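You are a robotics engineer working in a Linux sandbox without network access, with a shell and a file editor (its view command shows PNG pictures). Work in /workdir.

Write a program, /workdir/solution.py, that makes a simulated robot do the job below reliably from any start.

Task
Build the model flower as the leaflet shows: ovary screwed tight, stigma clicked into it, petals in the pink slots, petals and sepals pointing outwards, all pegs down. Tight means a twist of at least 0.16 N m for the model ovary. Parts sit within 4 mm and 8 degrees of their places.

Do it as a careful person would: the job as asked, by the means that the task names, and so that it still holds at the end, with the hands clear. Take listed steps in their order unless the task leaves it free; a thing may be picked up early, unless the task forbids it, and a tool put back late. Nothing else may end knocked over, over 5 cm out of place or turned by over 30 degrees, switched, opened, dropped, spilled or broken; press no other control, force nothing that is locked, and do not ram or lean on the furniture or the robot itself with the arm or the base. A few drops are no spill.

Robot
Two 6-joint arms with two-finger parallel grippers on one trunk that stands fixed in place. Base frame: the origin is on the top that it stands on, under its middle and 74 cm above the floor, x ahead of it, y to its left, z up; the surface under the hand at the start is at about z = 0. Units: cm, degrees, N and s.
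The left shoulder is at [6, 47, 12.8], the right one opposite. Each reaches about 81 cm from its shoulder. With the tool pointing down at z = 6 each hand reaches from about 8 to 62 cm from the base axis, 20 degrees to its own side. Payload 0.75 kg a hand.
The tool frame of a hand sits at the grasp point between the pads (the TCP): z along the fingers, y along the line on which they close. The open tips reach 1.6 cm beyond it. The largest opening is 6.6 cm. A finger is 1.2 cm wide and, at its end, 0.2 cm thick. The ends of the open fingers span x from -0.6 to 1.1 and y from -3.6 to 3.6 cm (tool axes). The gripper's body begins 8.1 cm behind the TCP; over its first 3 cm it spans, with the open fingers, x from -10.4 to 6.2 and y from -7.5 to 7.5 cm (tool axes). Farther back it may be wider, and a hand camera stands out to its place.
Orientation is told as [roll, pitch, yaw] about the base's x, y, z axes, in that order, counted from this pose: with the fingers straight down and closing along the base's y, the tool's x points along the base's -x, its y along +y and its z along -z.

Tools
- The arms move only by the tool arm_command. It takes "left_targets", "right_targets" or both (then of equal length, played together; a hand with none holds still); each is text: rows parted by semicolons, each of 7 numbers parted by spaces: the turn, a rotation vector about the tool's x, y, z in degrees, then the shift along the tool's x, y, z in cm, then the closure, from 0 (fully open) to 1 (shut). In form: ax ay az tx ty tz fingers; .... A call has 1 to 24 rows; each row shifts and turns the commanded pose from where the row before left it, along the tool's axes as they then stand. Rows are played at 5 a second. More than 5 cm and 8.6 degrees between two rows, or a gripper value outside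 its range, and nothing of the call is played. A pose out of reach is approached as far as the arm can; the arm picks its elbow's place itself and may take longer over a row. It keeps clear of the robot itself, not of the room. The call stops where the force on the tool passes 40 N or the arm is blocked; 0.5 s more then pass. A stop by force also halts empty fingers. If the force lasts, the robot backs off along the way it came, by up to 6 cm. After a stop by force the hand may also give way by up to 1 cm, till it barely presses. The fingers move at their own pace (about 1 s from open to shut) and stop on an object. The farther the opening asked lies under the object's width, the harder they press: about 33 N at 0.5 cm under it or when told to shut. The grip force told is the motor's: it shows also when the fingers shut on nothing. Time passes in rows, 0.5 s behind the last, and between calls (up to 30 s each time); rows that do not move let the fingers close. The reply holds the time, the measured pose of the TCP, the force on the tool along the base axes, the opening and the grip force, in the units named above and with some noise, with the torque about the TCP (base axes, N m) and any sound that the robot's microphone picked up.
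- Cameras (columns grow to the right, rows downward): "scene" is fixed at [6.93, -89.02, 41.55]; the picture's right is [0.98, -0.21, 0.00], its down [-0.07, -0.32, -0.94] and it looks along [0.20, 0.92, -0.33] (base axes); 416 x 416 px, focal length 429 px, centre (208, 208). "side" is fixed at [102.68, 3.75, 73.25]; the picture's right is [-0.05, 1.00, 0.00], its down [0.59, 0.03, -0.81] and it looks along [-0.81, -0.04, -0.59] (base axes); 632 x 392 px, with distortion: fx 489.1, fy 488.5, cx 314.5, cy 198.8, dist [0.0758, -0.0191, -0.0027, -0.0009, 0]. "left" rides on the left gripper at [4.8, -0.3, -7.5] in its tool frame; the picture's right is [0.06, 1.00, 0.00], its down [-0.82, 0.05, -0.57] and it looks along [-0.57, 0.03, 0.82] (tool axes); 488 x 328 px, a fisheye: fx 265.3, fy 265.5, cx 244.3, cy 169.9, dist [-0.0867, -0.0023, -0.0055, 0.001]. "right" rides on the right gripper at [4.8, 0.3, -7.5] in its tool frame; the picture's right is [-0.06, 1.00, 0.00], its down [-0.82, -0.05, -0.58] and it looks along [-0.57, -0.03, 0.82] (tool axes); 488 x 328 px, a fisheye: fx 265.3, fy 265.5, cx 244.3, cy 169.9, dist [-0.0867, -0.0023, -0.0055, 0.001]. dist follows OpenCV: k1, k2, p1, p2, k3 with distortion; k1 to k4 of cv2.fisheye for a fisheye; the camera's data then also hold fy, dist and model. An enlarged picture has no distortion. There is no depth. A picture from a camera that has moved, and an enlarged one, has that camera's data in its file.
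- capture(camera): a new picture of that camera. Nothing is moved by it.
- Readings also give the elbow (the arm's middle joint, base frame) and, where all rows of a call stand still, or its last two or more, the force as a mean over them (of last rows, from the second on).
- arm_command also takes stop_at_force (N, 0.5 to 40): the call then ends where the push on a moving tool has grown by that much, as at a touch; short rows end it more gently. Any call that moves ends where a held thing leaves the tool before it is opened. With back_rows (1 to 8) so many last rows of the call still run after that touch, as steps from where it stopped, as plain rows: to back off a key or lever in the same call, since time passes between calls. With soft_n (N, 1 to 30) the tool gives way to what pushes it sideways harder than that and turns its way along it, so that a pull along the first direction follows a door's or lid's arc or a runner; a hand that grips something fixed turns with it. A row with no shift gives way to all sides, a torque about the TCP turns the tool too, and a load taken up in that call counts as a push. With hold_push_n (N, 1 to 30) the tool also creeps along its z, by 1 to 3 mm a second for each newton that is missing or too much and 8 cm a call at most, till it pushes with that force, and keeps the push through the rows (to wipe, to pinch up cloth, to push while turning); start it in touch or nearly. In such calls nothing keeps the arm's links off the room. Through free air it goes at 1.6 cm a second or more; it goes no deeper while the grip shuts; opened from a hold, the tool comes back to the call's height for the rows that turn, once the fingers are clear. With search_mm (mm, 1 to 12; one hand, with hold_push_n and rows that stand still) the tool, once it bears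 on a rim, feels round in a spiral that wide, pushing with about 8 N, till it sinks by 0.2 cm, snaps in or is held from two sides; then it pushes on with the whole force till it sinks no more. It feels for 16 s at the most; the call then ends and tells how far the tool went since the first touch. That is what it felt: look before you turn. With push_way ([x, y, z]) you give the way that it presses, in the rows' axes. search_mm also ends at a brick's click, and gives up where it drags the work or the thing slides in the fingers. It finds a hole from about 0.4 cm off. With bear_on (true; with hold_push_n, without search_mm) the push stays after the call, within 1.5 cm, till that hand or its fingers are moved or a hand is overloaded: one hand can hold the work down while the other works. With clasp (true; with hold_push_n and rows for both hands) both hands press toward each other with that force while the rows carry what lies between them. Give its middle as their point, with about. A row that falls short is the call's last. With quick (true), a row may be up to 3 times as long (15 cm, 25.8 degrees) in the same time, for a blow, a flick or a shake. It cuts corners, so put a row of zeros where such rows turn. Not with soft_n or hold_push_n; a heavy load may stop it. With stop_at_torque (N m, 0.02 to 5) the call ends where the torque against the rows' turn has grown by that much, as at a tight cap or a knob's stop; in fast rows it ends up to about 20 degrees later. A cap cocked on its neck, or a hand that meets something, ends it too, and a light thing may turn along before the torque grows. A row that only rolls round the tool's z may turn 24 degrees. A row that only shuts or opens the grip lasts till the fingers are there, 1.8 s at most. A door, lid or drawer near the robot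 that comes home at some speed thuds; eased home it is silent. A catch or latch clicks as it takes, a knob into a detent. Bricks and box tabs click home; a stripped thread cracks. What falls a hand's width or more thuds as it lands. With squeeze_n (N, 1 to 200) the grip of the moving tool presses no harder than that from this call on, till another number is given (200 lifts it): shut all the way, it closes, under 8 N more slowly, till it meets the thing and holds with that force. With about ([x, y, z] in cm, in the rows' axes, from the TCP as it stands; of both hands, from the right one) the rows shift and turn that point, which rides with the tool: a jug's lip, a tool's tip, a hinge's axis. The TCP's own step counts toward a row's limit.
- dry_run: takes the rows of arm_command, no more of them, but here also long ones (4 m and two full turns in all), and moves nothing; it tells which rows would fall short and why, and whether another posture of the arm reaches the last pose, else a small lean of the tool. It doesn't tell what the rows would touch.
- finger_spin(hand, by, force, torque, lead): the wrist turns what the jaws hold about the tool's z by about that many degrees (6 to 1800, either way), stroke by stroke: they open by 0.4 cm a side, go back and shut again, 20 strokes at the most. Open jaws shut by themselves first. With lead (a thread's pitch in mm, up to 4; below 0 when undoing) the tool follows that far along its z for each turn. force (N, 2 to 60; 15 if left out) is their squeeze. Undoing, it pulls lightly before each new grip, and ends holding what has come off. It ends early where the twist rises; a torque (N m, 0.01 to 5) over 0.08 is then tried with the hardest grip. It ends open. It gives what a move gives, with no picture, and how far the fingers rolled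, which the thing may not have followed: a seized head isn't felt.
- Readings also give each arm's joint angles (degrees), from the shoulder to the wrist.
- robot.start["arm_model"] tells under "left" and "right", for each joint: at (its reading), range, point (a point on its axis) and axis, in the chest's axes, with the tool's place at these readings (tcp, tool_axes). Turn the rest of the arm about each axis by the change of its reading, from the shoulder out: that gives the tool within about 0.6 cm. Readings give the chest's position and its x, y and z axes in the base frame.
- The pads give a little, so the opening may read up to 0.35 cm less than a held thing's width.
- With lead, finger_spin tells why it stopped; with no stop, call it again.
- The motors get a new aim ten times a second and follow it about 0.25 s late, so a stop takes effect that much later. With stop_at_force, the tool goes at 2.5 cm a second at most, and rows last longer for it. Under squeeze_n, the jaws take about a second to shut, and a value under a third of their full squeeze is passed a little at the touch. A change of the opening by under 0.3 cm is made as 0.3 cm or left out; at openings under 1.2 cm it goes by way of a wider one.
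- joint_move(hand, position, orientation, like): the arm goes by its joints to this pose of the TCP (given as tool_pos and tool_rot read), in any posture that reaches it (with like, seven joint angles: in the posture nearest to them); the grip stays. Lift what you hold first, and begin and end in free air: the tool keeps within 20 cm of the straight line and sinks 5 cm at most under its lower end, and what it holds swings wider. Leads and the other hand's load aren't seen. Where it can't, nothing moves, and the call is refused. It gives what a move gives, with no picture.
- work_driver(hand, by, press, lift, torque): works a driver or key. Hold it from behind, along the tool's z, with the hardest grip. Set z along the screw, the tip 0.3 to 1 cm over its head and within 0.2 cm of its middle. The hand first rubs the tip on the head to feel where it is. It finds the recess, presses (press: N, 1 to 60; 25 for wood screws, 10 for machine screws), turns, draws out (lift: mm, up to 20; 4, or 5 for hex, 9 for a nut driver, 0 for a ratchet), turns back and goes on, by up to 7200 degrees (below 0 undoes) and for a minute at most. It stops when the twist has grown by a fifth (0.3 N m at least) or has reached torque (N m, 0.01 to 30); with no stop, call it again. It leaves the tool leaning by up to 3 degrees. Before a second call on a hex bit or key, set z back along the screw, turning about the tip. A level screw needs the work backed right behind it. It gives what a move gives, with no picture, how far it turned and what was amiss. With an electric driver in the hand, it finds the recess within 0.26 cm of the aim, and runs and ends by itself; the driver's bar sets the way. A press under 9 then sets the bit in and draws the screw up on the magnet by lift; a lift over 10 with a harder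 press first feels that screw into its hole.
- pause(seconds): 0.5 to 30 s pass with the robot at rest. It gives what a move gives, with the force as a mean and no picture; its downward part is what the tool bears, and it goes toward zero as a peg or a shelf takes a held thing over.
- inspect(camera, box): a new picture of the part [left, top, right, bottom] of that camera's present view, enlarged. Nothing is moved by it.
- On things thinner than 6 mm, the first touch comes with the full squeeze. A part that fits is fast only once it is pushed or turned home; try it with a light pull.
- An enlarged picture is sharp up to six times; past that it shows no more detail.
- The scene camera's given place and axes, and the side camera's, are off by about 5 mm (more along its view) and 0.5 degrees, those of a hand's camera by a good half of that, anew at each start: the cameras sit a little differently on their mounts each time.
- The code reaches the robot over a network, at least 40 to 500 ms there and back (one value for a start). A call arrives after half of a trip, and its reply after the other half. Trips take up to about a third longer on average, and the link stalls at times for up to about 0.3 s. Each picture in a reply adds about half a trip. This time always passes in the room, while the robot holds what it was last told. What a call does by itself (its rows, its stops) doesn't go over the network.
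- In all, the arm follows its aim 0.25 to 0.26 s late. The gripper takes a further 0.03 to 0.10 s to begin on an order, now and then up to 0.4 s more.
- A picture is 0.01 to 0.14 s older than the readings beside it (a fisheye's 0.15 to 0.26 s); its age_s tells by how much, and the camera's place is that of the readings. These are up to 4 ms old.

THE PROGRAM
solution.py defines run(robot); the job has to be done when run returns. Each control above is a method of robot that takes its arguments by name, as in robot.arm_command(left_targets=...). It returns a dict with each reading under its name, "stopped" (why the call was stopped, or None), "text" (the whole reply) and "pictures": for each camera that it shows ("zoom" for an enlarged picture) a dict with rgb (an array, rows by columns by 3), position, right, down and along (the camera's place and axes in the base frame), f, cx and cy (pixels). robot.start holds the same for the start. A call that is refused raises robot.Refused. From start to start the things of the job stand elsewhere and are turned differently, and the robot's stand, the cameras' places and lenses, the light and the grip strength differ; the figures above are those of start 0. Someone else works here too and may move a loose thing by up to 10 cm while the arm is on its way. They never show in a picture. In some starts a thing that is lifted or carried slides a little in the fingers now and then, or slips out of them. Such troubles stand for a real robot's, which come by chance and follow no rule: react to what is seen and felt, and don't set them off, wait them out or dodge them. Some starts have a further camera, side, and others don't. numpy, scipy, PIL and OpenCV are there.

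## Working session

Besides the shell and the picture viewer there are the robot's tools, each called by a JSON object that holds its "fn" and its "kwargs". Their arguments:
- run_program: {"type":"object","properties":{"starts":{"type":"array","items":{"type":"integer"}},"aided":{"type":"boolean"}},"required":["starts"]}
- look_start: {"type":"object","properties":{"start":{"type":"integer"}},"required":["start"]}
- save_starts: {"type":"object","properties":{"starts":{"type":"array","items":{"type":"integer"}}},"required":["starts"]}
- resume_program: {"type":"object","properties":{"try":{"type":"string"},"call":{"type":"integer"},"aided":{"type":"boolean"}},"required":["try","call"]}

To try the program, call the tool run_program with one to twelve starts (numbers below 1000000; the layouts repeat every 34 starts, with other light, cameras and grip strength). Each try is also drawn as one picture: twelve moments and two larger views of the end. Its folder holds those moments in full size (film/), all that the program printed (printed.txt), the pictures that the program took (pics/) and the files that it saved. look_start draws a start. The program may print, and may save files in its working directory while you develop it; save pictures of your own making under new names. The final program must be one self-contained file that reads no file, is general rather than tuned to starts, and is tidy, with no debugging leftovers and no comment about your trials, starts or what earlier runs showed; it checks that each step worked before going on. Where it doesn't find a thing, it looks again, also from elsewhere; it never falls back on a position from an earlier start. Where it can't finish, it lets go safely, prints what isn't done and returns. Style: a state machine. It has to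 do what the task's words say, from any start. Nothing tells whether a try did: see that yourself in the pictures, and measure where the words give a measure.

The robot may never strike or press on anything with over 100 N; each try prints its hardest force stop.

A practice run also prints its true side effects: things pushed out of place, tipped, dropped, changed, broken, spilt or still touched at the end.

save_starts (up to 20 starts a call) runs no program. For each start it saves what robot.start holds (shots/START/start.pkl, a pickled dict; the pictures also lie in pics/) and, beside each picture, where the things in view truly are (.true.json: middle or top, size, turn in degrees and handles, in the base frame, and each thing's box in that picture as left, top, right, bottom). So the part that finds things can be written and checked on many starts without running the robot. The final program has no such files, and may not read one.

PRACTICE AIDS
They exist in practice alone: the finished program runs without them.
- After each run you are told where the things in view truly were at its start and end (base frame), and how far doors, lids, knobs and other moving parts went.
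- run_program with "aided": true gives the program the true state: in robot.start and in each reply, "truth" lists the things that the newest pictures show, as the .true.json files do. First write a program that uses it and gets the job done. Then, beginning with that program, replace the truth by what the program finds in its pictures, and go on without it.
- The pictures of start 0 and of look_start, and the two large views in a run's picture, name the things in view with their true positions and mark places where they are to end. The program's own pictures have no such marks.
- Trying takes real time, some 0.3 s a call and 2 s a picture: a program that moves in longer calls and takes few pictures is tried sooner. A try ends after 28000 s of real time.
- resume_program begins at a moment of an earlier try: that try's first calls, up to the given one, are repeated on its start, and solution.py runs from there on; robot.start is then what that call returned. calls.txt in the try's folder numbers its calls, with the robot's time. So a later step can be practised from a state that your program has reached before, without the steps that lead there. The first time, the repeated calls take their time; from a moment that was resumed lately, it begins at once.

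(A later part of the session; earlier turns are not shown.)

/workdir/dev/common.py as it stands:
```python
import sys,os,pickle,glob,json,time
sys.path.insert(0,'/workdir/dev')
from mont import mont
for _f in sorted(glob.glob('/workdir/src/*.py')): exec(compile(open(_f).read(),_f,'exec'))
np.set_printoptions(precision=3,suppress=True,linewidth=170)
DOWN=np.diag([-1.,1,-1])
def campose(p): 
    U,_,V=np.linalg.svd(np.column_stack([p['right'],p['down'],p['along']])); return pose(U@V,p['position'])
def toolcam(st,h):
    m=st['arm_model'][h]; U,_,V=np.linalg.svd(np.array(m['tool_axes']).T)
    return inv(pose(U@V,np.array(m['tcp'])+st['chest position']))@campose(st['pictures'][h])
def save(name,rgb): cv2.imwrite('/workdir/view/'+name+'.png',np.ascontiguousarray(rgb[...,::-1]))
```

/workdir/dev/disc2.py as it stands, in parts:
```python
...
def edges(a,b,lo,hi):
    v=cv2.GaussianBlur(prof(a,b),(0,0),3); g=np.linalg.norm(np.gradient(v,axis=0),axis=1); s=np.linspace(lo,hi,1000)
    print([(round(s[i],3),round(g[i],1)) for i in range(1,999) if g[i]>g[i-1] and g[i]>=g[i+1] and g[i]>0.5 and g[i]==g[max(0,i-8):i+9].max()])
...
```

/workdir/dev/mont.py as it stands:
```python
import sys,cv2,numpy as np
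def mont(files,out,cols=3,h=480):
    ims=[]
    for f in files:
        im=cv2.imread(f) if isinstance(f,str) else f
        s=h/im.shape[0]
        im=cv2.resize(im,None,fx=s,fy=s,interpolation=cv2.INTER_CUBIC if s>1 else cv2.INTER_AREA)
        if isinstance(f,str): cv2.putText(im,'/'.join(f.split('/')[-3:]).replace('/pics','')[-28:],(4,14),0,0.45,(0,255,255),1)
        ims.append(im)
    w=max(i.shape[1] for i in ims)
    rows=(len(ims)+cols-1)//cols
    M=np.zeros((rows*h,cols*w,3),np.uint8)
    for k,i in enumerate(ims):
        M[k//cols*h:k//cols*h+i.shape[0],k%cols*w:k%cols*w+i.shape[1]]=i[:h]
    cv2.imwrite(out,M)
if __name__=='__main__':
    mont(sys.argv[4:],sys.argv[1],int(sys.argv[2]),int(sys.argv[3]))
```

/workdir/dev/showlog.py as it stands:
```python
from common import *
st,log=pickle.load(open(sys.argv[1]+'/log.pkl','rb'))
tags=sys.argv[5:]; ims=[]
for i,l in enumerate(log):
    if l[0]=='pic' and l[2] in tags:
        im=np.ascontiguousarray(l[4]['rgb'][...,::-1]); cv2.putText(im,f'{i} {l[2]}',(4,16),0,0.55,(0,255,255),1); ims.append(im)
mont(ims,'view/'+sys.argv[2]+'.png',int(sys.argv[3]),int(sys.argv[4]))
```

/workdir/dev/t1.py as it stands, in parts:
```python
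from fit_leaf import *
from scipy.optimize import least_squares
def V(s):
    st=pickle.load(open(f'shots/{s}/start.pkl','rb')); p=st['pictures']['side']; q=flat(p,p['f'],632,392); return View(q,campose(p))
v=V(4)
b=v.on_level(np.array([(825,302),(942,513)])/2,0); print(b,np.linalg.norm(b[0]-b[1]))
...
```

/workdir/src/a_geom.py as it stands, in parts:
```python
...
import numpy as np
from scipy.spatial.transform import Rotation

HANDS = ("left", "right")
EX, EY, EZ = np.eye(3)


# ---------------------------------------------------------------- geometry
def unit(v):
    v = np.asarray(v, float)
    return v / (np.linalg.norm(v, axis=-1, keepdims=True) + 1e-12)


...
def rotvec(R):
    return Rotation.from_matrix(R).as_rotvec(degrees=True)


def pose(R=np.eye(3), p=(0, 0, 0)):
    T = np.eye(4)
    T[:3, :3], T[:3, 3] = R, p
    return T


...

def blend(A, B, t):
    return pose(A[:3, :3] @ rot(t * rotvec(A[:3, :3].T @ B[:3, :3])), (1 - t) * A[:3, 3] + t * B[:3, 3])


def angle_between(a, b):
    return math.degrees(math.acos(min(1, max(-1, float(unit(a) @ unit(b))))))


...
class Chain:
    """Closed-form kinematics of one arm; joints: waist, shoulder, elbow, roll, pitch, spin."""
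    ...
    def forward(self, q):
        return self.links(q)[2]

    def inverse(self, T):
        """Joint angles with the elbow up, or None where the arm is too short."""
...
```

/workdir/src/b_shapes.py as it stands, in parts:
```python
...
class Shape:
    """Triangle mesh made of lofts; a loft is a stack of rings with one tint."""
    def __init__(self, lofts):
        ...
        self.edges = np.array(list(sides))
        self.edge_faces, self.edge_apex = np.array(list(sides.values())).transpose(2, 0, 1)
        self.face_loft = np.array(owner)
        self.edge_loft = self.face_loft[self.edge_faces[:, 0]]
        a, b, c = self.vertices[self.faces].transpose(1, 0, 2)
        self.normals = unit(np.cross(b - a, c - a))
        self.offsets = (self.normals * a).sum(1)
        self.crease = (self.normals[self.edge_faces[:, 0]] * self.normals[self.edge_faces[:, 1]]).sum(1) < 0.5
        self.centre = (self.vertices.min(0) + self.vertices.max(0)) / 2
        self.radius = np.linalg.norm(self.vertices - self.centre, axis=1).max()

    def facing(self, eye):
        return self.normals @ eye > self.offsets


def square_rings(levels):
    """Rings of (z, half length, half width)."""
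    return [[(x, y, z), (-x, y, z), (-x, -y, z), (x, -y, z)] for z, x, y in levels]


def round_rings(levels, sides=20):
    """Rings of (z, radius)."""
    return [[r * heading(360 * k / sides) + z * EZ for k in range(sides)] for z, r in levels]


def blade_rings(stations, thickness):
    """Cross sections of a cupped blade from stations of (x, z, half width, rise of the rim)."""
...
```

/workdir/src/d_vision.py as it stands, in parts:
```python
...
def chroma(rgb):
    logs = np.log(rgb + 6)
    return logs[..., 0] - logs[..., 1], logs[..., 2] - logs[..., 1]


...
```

View /workdir/view/a.png

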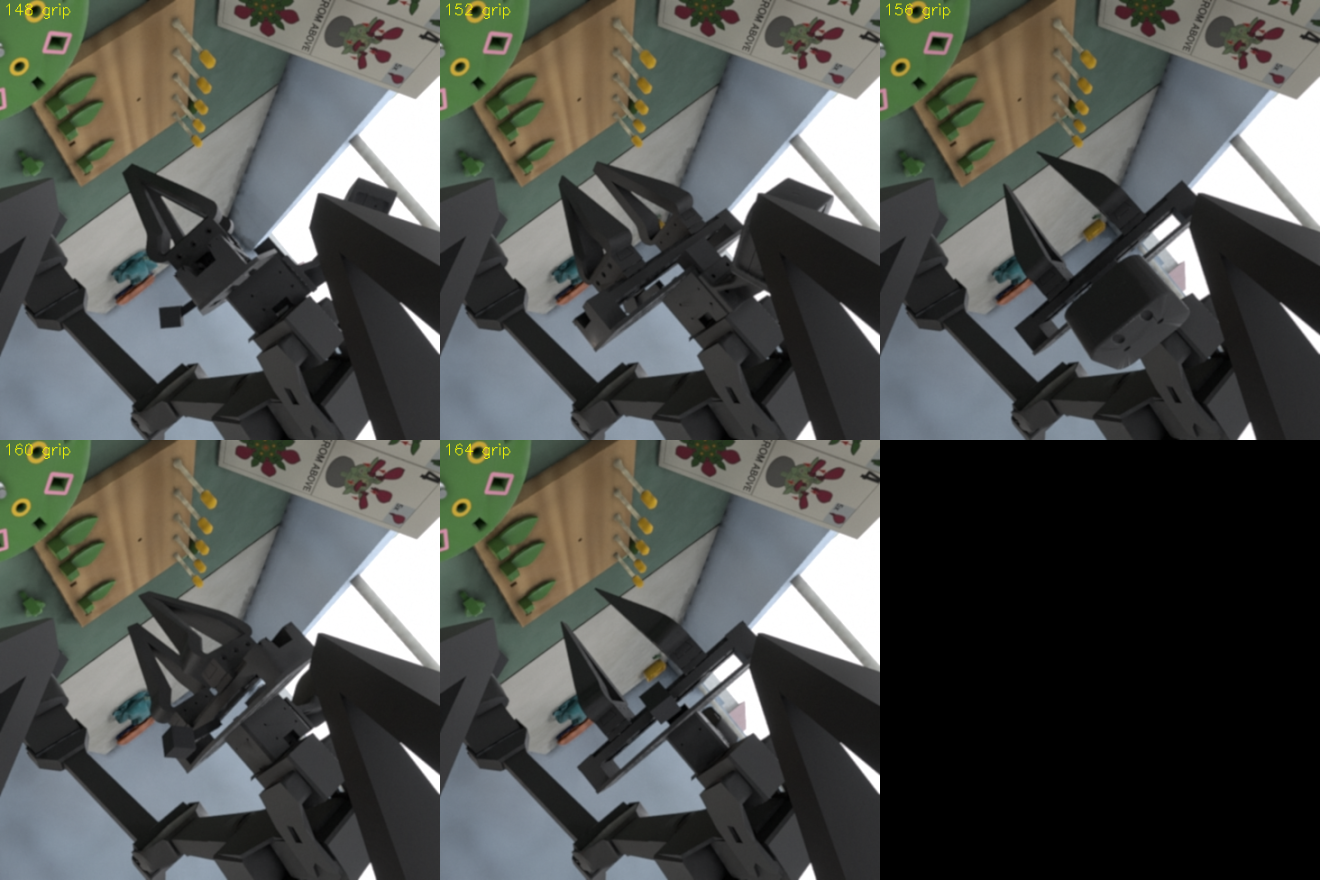

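```bash
cd /workdir; cat dev/e5.py dev/fr2.py; python3 - <<'E'
import sys; sys.path.insert(0,'dev')
from common import *
s=pickle.load(open('shots/0/start.pkl','rb'))
for k in ('left_tool_pos','left_tool_rot','left_joint angles','left_gripper_width','left_wrist_force','left_torque'): print(k,s[k])
print({k:v for k,v in s['pictures']['left'].items() if k!='rgb'})
st,log=pickle.load(open('runs/007_start2/log.pkl','rb'))
ch={h:Chain(h,st) for h in HANDS}
A=[];B=[]
for l in log:
    if l[0]=='move':
        h=l[1]; o=l[3]; T=pose(Rotation.from_euler('xyz',o[h+'_tool_rot'],degrees=True).as_matrix()@DOWN,o[h+'_tool_pos'])
        q=ch[h].inverse(T); a=ch[h].inverse(l[2])
        J=np.array([np.concatenate([(ch[h].forward(q+.01*e)[:3,3]-T[:3,3])/100,np.radians(rotvec(ch[h].forward(q+.01*e)[:3,:3]@T[:3,:3].T))])/np.radians(.01) for e in np.eye(6)])
        tau=J@np.concatenate([o[h+'_wrist_force'],o[h+'_torque']])
        A.append(q-a);B.append(tau)
A=np.array(A);B=np.array(B);print(len(A))
for j in range(6):
    p=np.polyfit(A[:,j],B[:,j],1); print(j,'k Nm/rad',p[0]*57.3,'zero at',-p[1]/p[0],'corr',np.corrcoef(A[:,j],B[:,j])[0,1],A[:,j].std())
print([ (l[3],l[4]['rgb'].shape,round(l[4]['f'])) for l in log if l[0]=='pic' and l[3]][:12])
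E
```

```text
def run(robot):
    x=X(robot); rng=np.random.default_rng(1); L=[]
    def both(Q,tag,**kw):
        T={}
        for h in HANDS:
            rows=[];c=x.cmd[h]
            for q in Q[h]:
                t=x.ch[h].forward(q); d=untwist(inv(c)@t); c=t; rows.append(' '.join('%.5f'%v for v in [*d[3:],*d[:3],0]))
            x.cmd[h]=c; T[h+'_targets']=';'.join(rows)
        x.o=robot.arm_command(**T,**kw)
        for h in HANDS: L.append((tag,h,x.o['t'],x.ch[h].inverse(x.cmd[h]),x.ch[h].inverse(rd(x.o,h)),x.o[h+'_wrist_force']))
    for h in HANDS:
        p=[50,25 if h=='left' else -25,20]; o=robot.joint_move(hand=h,position=p,orientation=[0,0,0]); x.cmd[h]=pose(DOWN,p)
    Q0={h:x.ch[h].inverse(x.cmd[h]) for h in HANDS}; S=np.array([.6,-1,1,.6,-.6,.6])
    def go(As,tag): both({h:[Q0[h]+S*a for a in As] for h in HANDS},tag)
    for a in np.arange(0,2.5,.15): go([a],'stair')
    for a in np.arange(2.4,-.5,-.15): go([a],'stair')
    a=-.45
    for k in range(5): go(np.linspace(a,a+1,6)[1:],'ramp5'); a+=1
    for k in range(5): go(np.linspace(a,a-1,6)[1:],'ramp5'); a-=1
    for k in range(5): go(np.linspace(a,a+1,3)[1:],'ramp2'); a+=1
    for k in range(5): go([a-1],'ramp1'); a-=1
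    pickle.dump(L,open('fr.pkl','wb'))
from common import *
np.set_printoptions(precision=2,suppress=True,linewidth=200,floatmode='fixed',sign=' ')
for run in sys.argv[1:]:
    L=pickle.load(open(run+'/fr.pkl','rb'))
    for h in HANDS:
        M=[l for l in L if l[1]==h]; print(run,h)
        for i in range(0,len(M),11):
            B=M[i:i+11]; D=np.array([b[4]-b[3] for b in B]); S=np.array([1,-1,1,1,-1,1.])
            up=D[2]; dn=D[4]
            print(B[0][3].round(0).astype(int),'centre',(up+dn)/2,'half',(dn-up)/2*S,'big-small',np.abs(np.array([D[1]-D[2],D[3]-D[4],D[6]-D[1],D[10]-D[4]])).max(1))
        if run==sys.argv[1] and h=='right': print(np.array([b[4]-b[3] for b in M[33:44]]))
L=pickle.load(open('runs/009_start7/fr.pkl','rb')); M=[l for l in L if l[1]=='right']
for i in (11,22,44):
    B=M[i:i+11]; q0=B[0][3]
    for b in B: print(b[0] if b[0]!='arrive' else 'a','aim',b[3]-q0,'q',b[4]-q0,'d',b[4]-b[3],b[5])
left_tool_pos [28.56, 4.12, 26.37]
left_tool_rot [1.2, 0.6, -0.3]
left_joint angles [62.3, 32.7, 0.0, 34.7, 0.0, 113.9, 61.9]
left_gripper_width 6.6
left_wrist_force [-0.1, 0.3, -0.8]
left_torque [0.0, -0.02, -0.04]
{'position': array([24.01,  3.62, 34.01]), 'right': array([-0.053,  0.998,  0.02 ]), 'down': array([0.823, 0.032, 0.568]), 'along': array([ 0.566,  0.047, -0.823]), 'f': 265.3, 'cx': 244.3, 'cy': 169.9, 'fy': 265.5, 'dist': array([-0.087, -0.002, -0.005,  0.001]), 'model': 'fisheye', 'age_s': 0.188}
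110
0 k Nm/rad 4.912957117194897 zero at -0.19452510042989712 corr 0.07888044513793831 0.2672693656923195
1 k Nm/rad 21.59335538979657 zero at -0.023283642863240736 corr 0.4174279491984423 0.5781268243065005
2 k Nm/rad 50.201775956714584 zero at 0.1972778059834153 corr 0.6457768740791648 0.7113462112769553
3 k Nm/rad 0.5064188581173121 zero at -0.8689186241480429 corr 0.025505844167193318 0.5580108699741733
4 k Nm/rad -13.771550644575893 zero at -0.11966253371968974 corr -0.1766151553542347 0.4425016112342167
5 k Nm/rad 2.8626336960378898 zero at -0.11501954073522883 corr 0.6210601631990237 0.6491424467246592
[([198, 87, 290, 178], (488, 488, 3), 1329), ([190, 78, 298, 187], (488, 488, 3), 1115), ([181, 70, 307, 195], (488, 488, 3), 940), ([190, 78, 298, 187], (488, 488, 3), 1115), ([181, 70, 307, 195], (488, 488, 3), 940), ([198, 87, 290, 178], (488, 488, 3), 1329), ([188, 76, 300, 188], (488, 488, 3), 1072), ([178, 66, 310, 199], (488, 488, 3), 889), ([188, 76, 300, 188], (488, 488, 3), 1072), ([198, 87, 290, 178], (488, 488, 3), 1329), ([204, 93, 284, 172], (488, 488, 3), 1543), ([190, 78, 298, 187], (488, 488, 3), 1115)]
```

```bash
cd /workdir; cp -r src dev/src_old
python3 - <<'E'
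import re
s=open('src/a_geom.py').read()
s=s.replace("from scipy.spatial.transform import Rotation\n","from scipy.optimize import least_squares\nfrom scipy.spatial import ConvexHull, cKDTree\nfrom scipy.spatial.transform import Rotation\n")
s=s.replace('''EX, EY, EZ = np.eye(3)
''','''EX, EY, EZ = np.eye(3)
FINGERS_DOWN = np.diag([-1.0, 1.0, -1.0])
''')
s=s.replace('''def blend(A''','''def from_axes(axes, p):
    U, _, V = np.linalg.svd(np.column_stack(axes))
    return pose(U @ V, p)


def grid(*axes):
    return np.stack(np.meshgrid(*axes, indexing="ij"), -1)


def spread(count):
    """Directions spread evenly over the sphere."""
    z = 1 - (2 * np.arange(count) + 1) / count
    angle = np.arange(count) * math.pi * (3 - math.sqrt(5))
    return np.column_stack([np.sqrt(1 - z * z) * np.cos(angle), np.sqrt(1 - z * z) * np.sin(angle), z])


def blend(A''')
open('src/a_geom.py','w').write(s)

s=open('src/b_shapes.py').read()
s=s.replace('''        self.centre = (self.vertices.min(0) + self.vertices.max(0)) / 2
        self.radius = np.linalg.norm(self.vertices - self.centre, axis=1).max()

    def facing(self, eye):
        return self.normals @ eye > self.offsets
''','''        self.areas = np.linalg.norm(np.cross(b - a, c - a), axis=1) / 2
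        volumes = self.areas * self.offsets
        self.balance = volumes @ (a + b + c) / (4 * volumes.sum())
        self.centre = (self.vertices.min(0) + self.vertices.max(0)) / 2
        self.radius = np.linalg.norm(self.vertices - self.centre, axis=1).max()

    def facing(self, eye):
        return self.normals @ eye > self.offsets

    def surface(self, count):
        """Points spread over the surface, and the face of each."""
        steps = np.arange(count) + 0.5
        face = np.searchsorted(np.cumsum(self.areas), steps * self.areas.sum() / count)
        s, t = np.sqrt(steps * 0.7548777 % 1)[:, None], (steps * 0.5698403 % 1)[:, None]
        a, b, c = self.vertices[self.faces[face]].transpose(1, 0, 2)
        return (1 - s) * a + s * (1 - t) * b + s * t * c, face

    def cloud(self, spacing):
        """Points on the surface and along the sharp edges, about this far apart."""
        pts = [self.surface(int(3 * self.areas.sum() / spacing ** 2))[0]]
        for a, b in self.vertices[self.edges[self.crease]]:
            pts.insert(0, np.linspace(a, b, int(2 * np.linalg.norm(b - a) / spacing) + 2))
        pts = np.vstack(pts)
        return pts[np.unique(np.round(pts / spacing), axis=0, return_index=True)[1]]

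    def rests(self):
        """Directions that point up when the shape lies on a level top."""
        planes = ConvexHull(self.vertices).equations
        arms, ups = self.vertices - self.balance, []
        for up in -planes[np.argsort(-planes @ [*self.balance, 1]), :3]:
            around = unit(up + 0.1 * spread(40))
            if (arms @ around.T).min(0).max() < (arms @ up).min() + 1e-3 \\
                    and all(angle_between(up, other) > 15 for other in ups):
                ups.append(up)
        return ups
''')
s+='''
'''
open('src/b_shapes.py','w').write(s.rstrip()+'\n')
E
cat > src/c_parts.py <<'E'


# ---------------------------------------------------------------- the things of the job

BLOCK = square_rings([(0, 0.8, 0.7), (1.8, 0.8, 0.7), (2.0, 0.6, 0.5)])
PEG = square_rings([(-1.35, 0.38, 0.23), (-1.18, 0.5, 0.35), (0.1, 0.5, 0.35)])
SEPAL_BLADE = blade_rings([
    (0.6, 0.35, 0.63, 0.06), (1.2, 0.36, 1.06, 0.19), (1.9, 0.39, 1.38, 0.32), (2.6, 0.44, 1.54, 0.40),
    (3.3, 0.49, 1.51, 0.38), (4.0, 0.55, 1.30, 0.28), (4.7, 0.62, 0.93, 0.14), (5.3, 0.68, 0.53, 0.04),
    (5.86, 0.74, 0.13, 0)], 0.3)
PETAL_BLADE = blade_rings([
    (0.6, 1.05, 0.61, 0), (1.5, 1.23, 1.42, 0.07), (2.5, 1.53, 2.09, 0.19), (3.5, 1.91, 2.64, 0.32),
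    (4.5, 2.35, 3.02, 0.41), (5.4, 2.75, 3.14, 0.43), (6.3, 3.12, 2.90, 0.36), (7.0, 3.35, 2.32, 0.23),
    (7.6, 3.5, 1.39, 0.09), (8.0, 3.56, 0.72, 0.01), (8.48, 3.59, 0.04, 0)], 0.3)
SEPAL = Shape([(BLOCK, "leaf"), (PEG, "leaf"), (SEPAL_BLADE, "leaf")])
PETAL = Shape([(BLOCK, "pink"), (PEG, "pink"), (PETAL_BLADE, "pink")])
OVARY = Shape([(round_rings([(0, 1.8), (2.1, 1.8), (2.89, 1.31), (2.9, 0.86), (4.3, 0.86)]), "lime")])
STIGMA = Shape([
    (round_rings([(-1.15, 0.17), (-1.03, 0.255), (0, 0.255), (0, 0.75), (0.05, 0.75), (0.88, 0.43), (3.5, 0.43)], 14),
     "lime"),
    (round_rings([(3.48, 0.54), (3.76, 0.91), (4.69, 0.91), (4.97, 0.66)], 14), "orange")])
STAMEN = Shape([
    (round_rings([(-1.35, 0.15), (-1.2, 0.25), (0, 0.25), (0, 0.51), (0.39, 0.51), (0.96, 0.3), (5.42, 0.3)], 14),
     "cream"),
    (round_rings([(5.4, 0.43), (5.61, 0.65), (7.13, 0.65), (7.38, 0.42)], 14), "yellow")])
for E in (): pass
E
sed -i '$d' src/c_parts.py
cat > dev/t2.py <<'E'
from common import *
for n in 'SEPAL PETAL OVARY STIGMA STAMEN'.split():
    S=globals()[n]; t=time.time(); r=S.rests(); print(n,S.balance,len(S.faces),len(S.cloud(.25)),time.time()-t)
    for u in r[:8]: print('   ',u,round(angle_between(u,EZ)),'h %.2f'%-((S.vertices-S.balance)@u).min())
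E
python3 dev/t2.py
```

```text
SEPAL [ 1.179 -0.     0.646] 228 800 0.008230924606323242
    [ 0.247  0.969 -0.   ] 90 h 1.17
    [ 0.247 -0.969 -0.   ] 90 h 1.17
    [0.169 0.932 0.32 ] 71 h 1.19
    [ 0.169 -0.932  0.32 ] 71 h 1.19
    [-0.207  0.    -0.978] 168 h 1.21
    [-0.218  0.28  -0.935] 159 h 1.28
    [-0.218 -0.28  -0.935] 159 h 1.28
    [-0.     0.697 -0.717] 136 h 1.32
PETAL [3.054 0.001 1.902] 268 1740 0.008994102478027344
    [ 0.231  0.    -0.973] 167 h 0.94
    [-0.488 -0.318  0.813] 36 h 1.41
    [-0.488  0.318  0.813] 36 h 1.41
    [-0.509  0.     0.861] 31 h 1.44
    [ 0.426 -0.905 -0.   ] 90 h 2.27
    [0.426 0.905 0.   ] 90 h 2.28
OVARY [-0.     0.     1.599] 200 952 0.031354427337646484
    [-0. -0.  1.] 0 h 1.60
    [ 0.707  0.707 -0.   ] 90 h 1.78
    [-0.891  0.454 -0.   ] 90 h 1.78
    [-0.988  0.156 -0.   ] 90 h 1.78
    [ 0.156  0.988 -0.   ] 90 h 1.78
    [-0.454 -0.891 -0.   ] 90 h 1.78
    [-0.707 -0.707  0.   ] 90 h 1.78
    [ 0.454  0.891 -0.   ] 90 h 1.78
STIGMA [0.    0.    2.924] 308 463 0.012555360794067383
    [-0.781  0.623  0.041] 88 h 0.85
    [-0.434  0.9    0.041] 88 h 0.85
    [0.434 0.9   0.041] 88 h 0.85
    [ 0.    -0.999  0.041] 88 h 0.85
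    [ 0.781 -0.623  0.041] 88 h 0.85
    [ 0.974 -0.222  0.041] 88 h 0.85
    [-0.974  0.222  0.041] 88 h 0.85
    [0.781 0.623 0.041] 88 h 0.85
STAMEN [0.    0.    4.303] 308 402 0.01194310188293457
    [0.434 0.901 0.024] 89 h 0.60
    [0.    1.    0.024] 89 h 0.60
    [0.782 0.623 0.024] 89 h 0.60
    [-0.975  0.222  0.024] 89 h 0.60
    [0.975 0.222 0.024] 89 h 0.60
    [-0.975 -0.222  0.024] 89 h 0.60
    [ 0.975 -0.222  0.024] 89 h 0.60
    [-0.782 -0.623  0.024] 89 h 0.60
```

```bash
cd /workdir; cat > dev/t3.py <<'E'
from common import *
# chroma of things from the true poses in the hand cameras' start pictures and fixed cameras
import collections
out=collections.defaultdict(list)
for s in range(34):
    st=pickle.load(open(f'shots/{s}/start.pkl','rb'))
    for cam in ('left','right'):
        p=st['pictures'][cam]; rgb=cv2.GaussianBlur(p['rgb'].astype(np.float32),(0,0),1); u,v=chroma(rgb)
        m=(np.abs(u+.19)<.13)&(np.abs(v+.08)<.14)&(u-v<0.03)&(u<-.08)
        cu,cv_=np.median(u[m]),np.median(v[m]); 
        u=u-cu-.19; v=v-cv_-.08
        g=(TINTS['green'](u,v,rgb[...,1])>.7).astype(np.uint8); g=cv2.erode(g,np.ones((3,3)))
        n,lab,stats,_=cv2.connectedComponentsWithStats(g)
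        for k in range(1,n):
            a=stats[k,4]
            if a>40: out['disc' if a>2500 else 'small'].append((np.median(u[lab==k]),np.median(v[lab==k]),np.median(rgb[...,1][lab==k])/np.median(rgb[...,1][m]),a))
        out['mat'].append((cu,cv_,np.median(rgb[...,1][m]),m.sum()))
for k,v in out.items(): print(k,len(v),np.percentile(v,[2,10,50,90,98],axis=0).T,sep='\n')
E
python3 dev/t3.py; python3 dev/showlog.py runs/007_start2 a 4 330 sepal20 sepal90w ovaryw petalw stamenw
```

```text
small
264
[[ -0.418  -0.401  -0.381  -0.336  -0.324]
 [ -0.594  -0.534  -0.506  -0.424  -0.402]
 [  0.585   0.632   1.192   1.304   1.457]
 [ 43.26   54.    186.5   518.7   664.36 ]]
disc
65
[[  -0.395   -0.39    -0.378   -0.365   -0.353]
 [  -0.518   -0.51    -0.488   -0.465   -0.445]
 [   1.28     1.313    1.371    1.456    1.59 ]
 [3166.36  3591.    5594.    8138.8   8946.   ]]
mat
68
[[   -0.231    -0.217    -0.189    -0.152    -0.13 ]
 [   -0.159    -0.141    -0.096    -0.045    -0.032]
 [   71.266    78.486    90.139   110.346   118.683]
 [ 5925.16  30915.    38485.5   46473.7   53396.44 ]]
```

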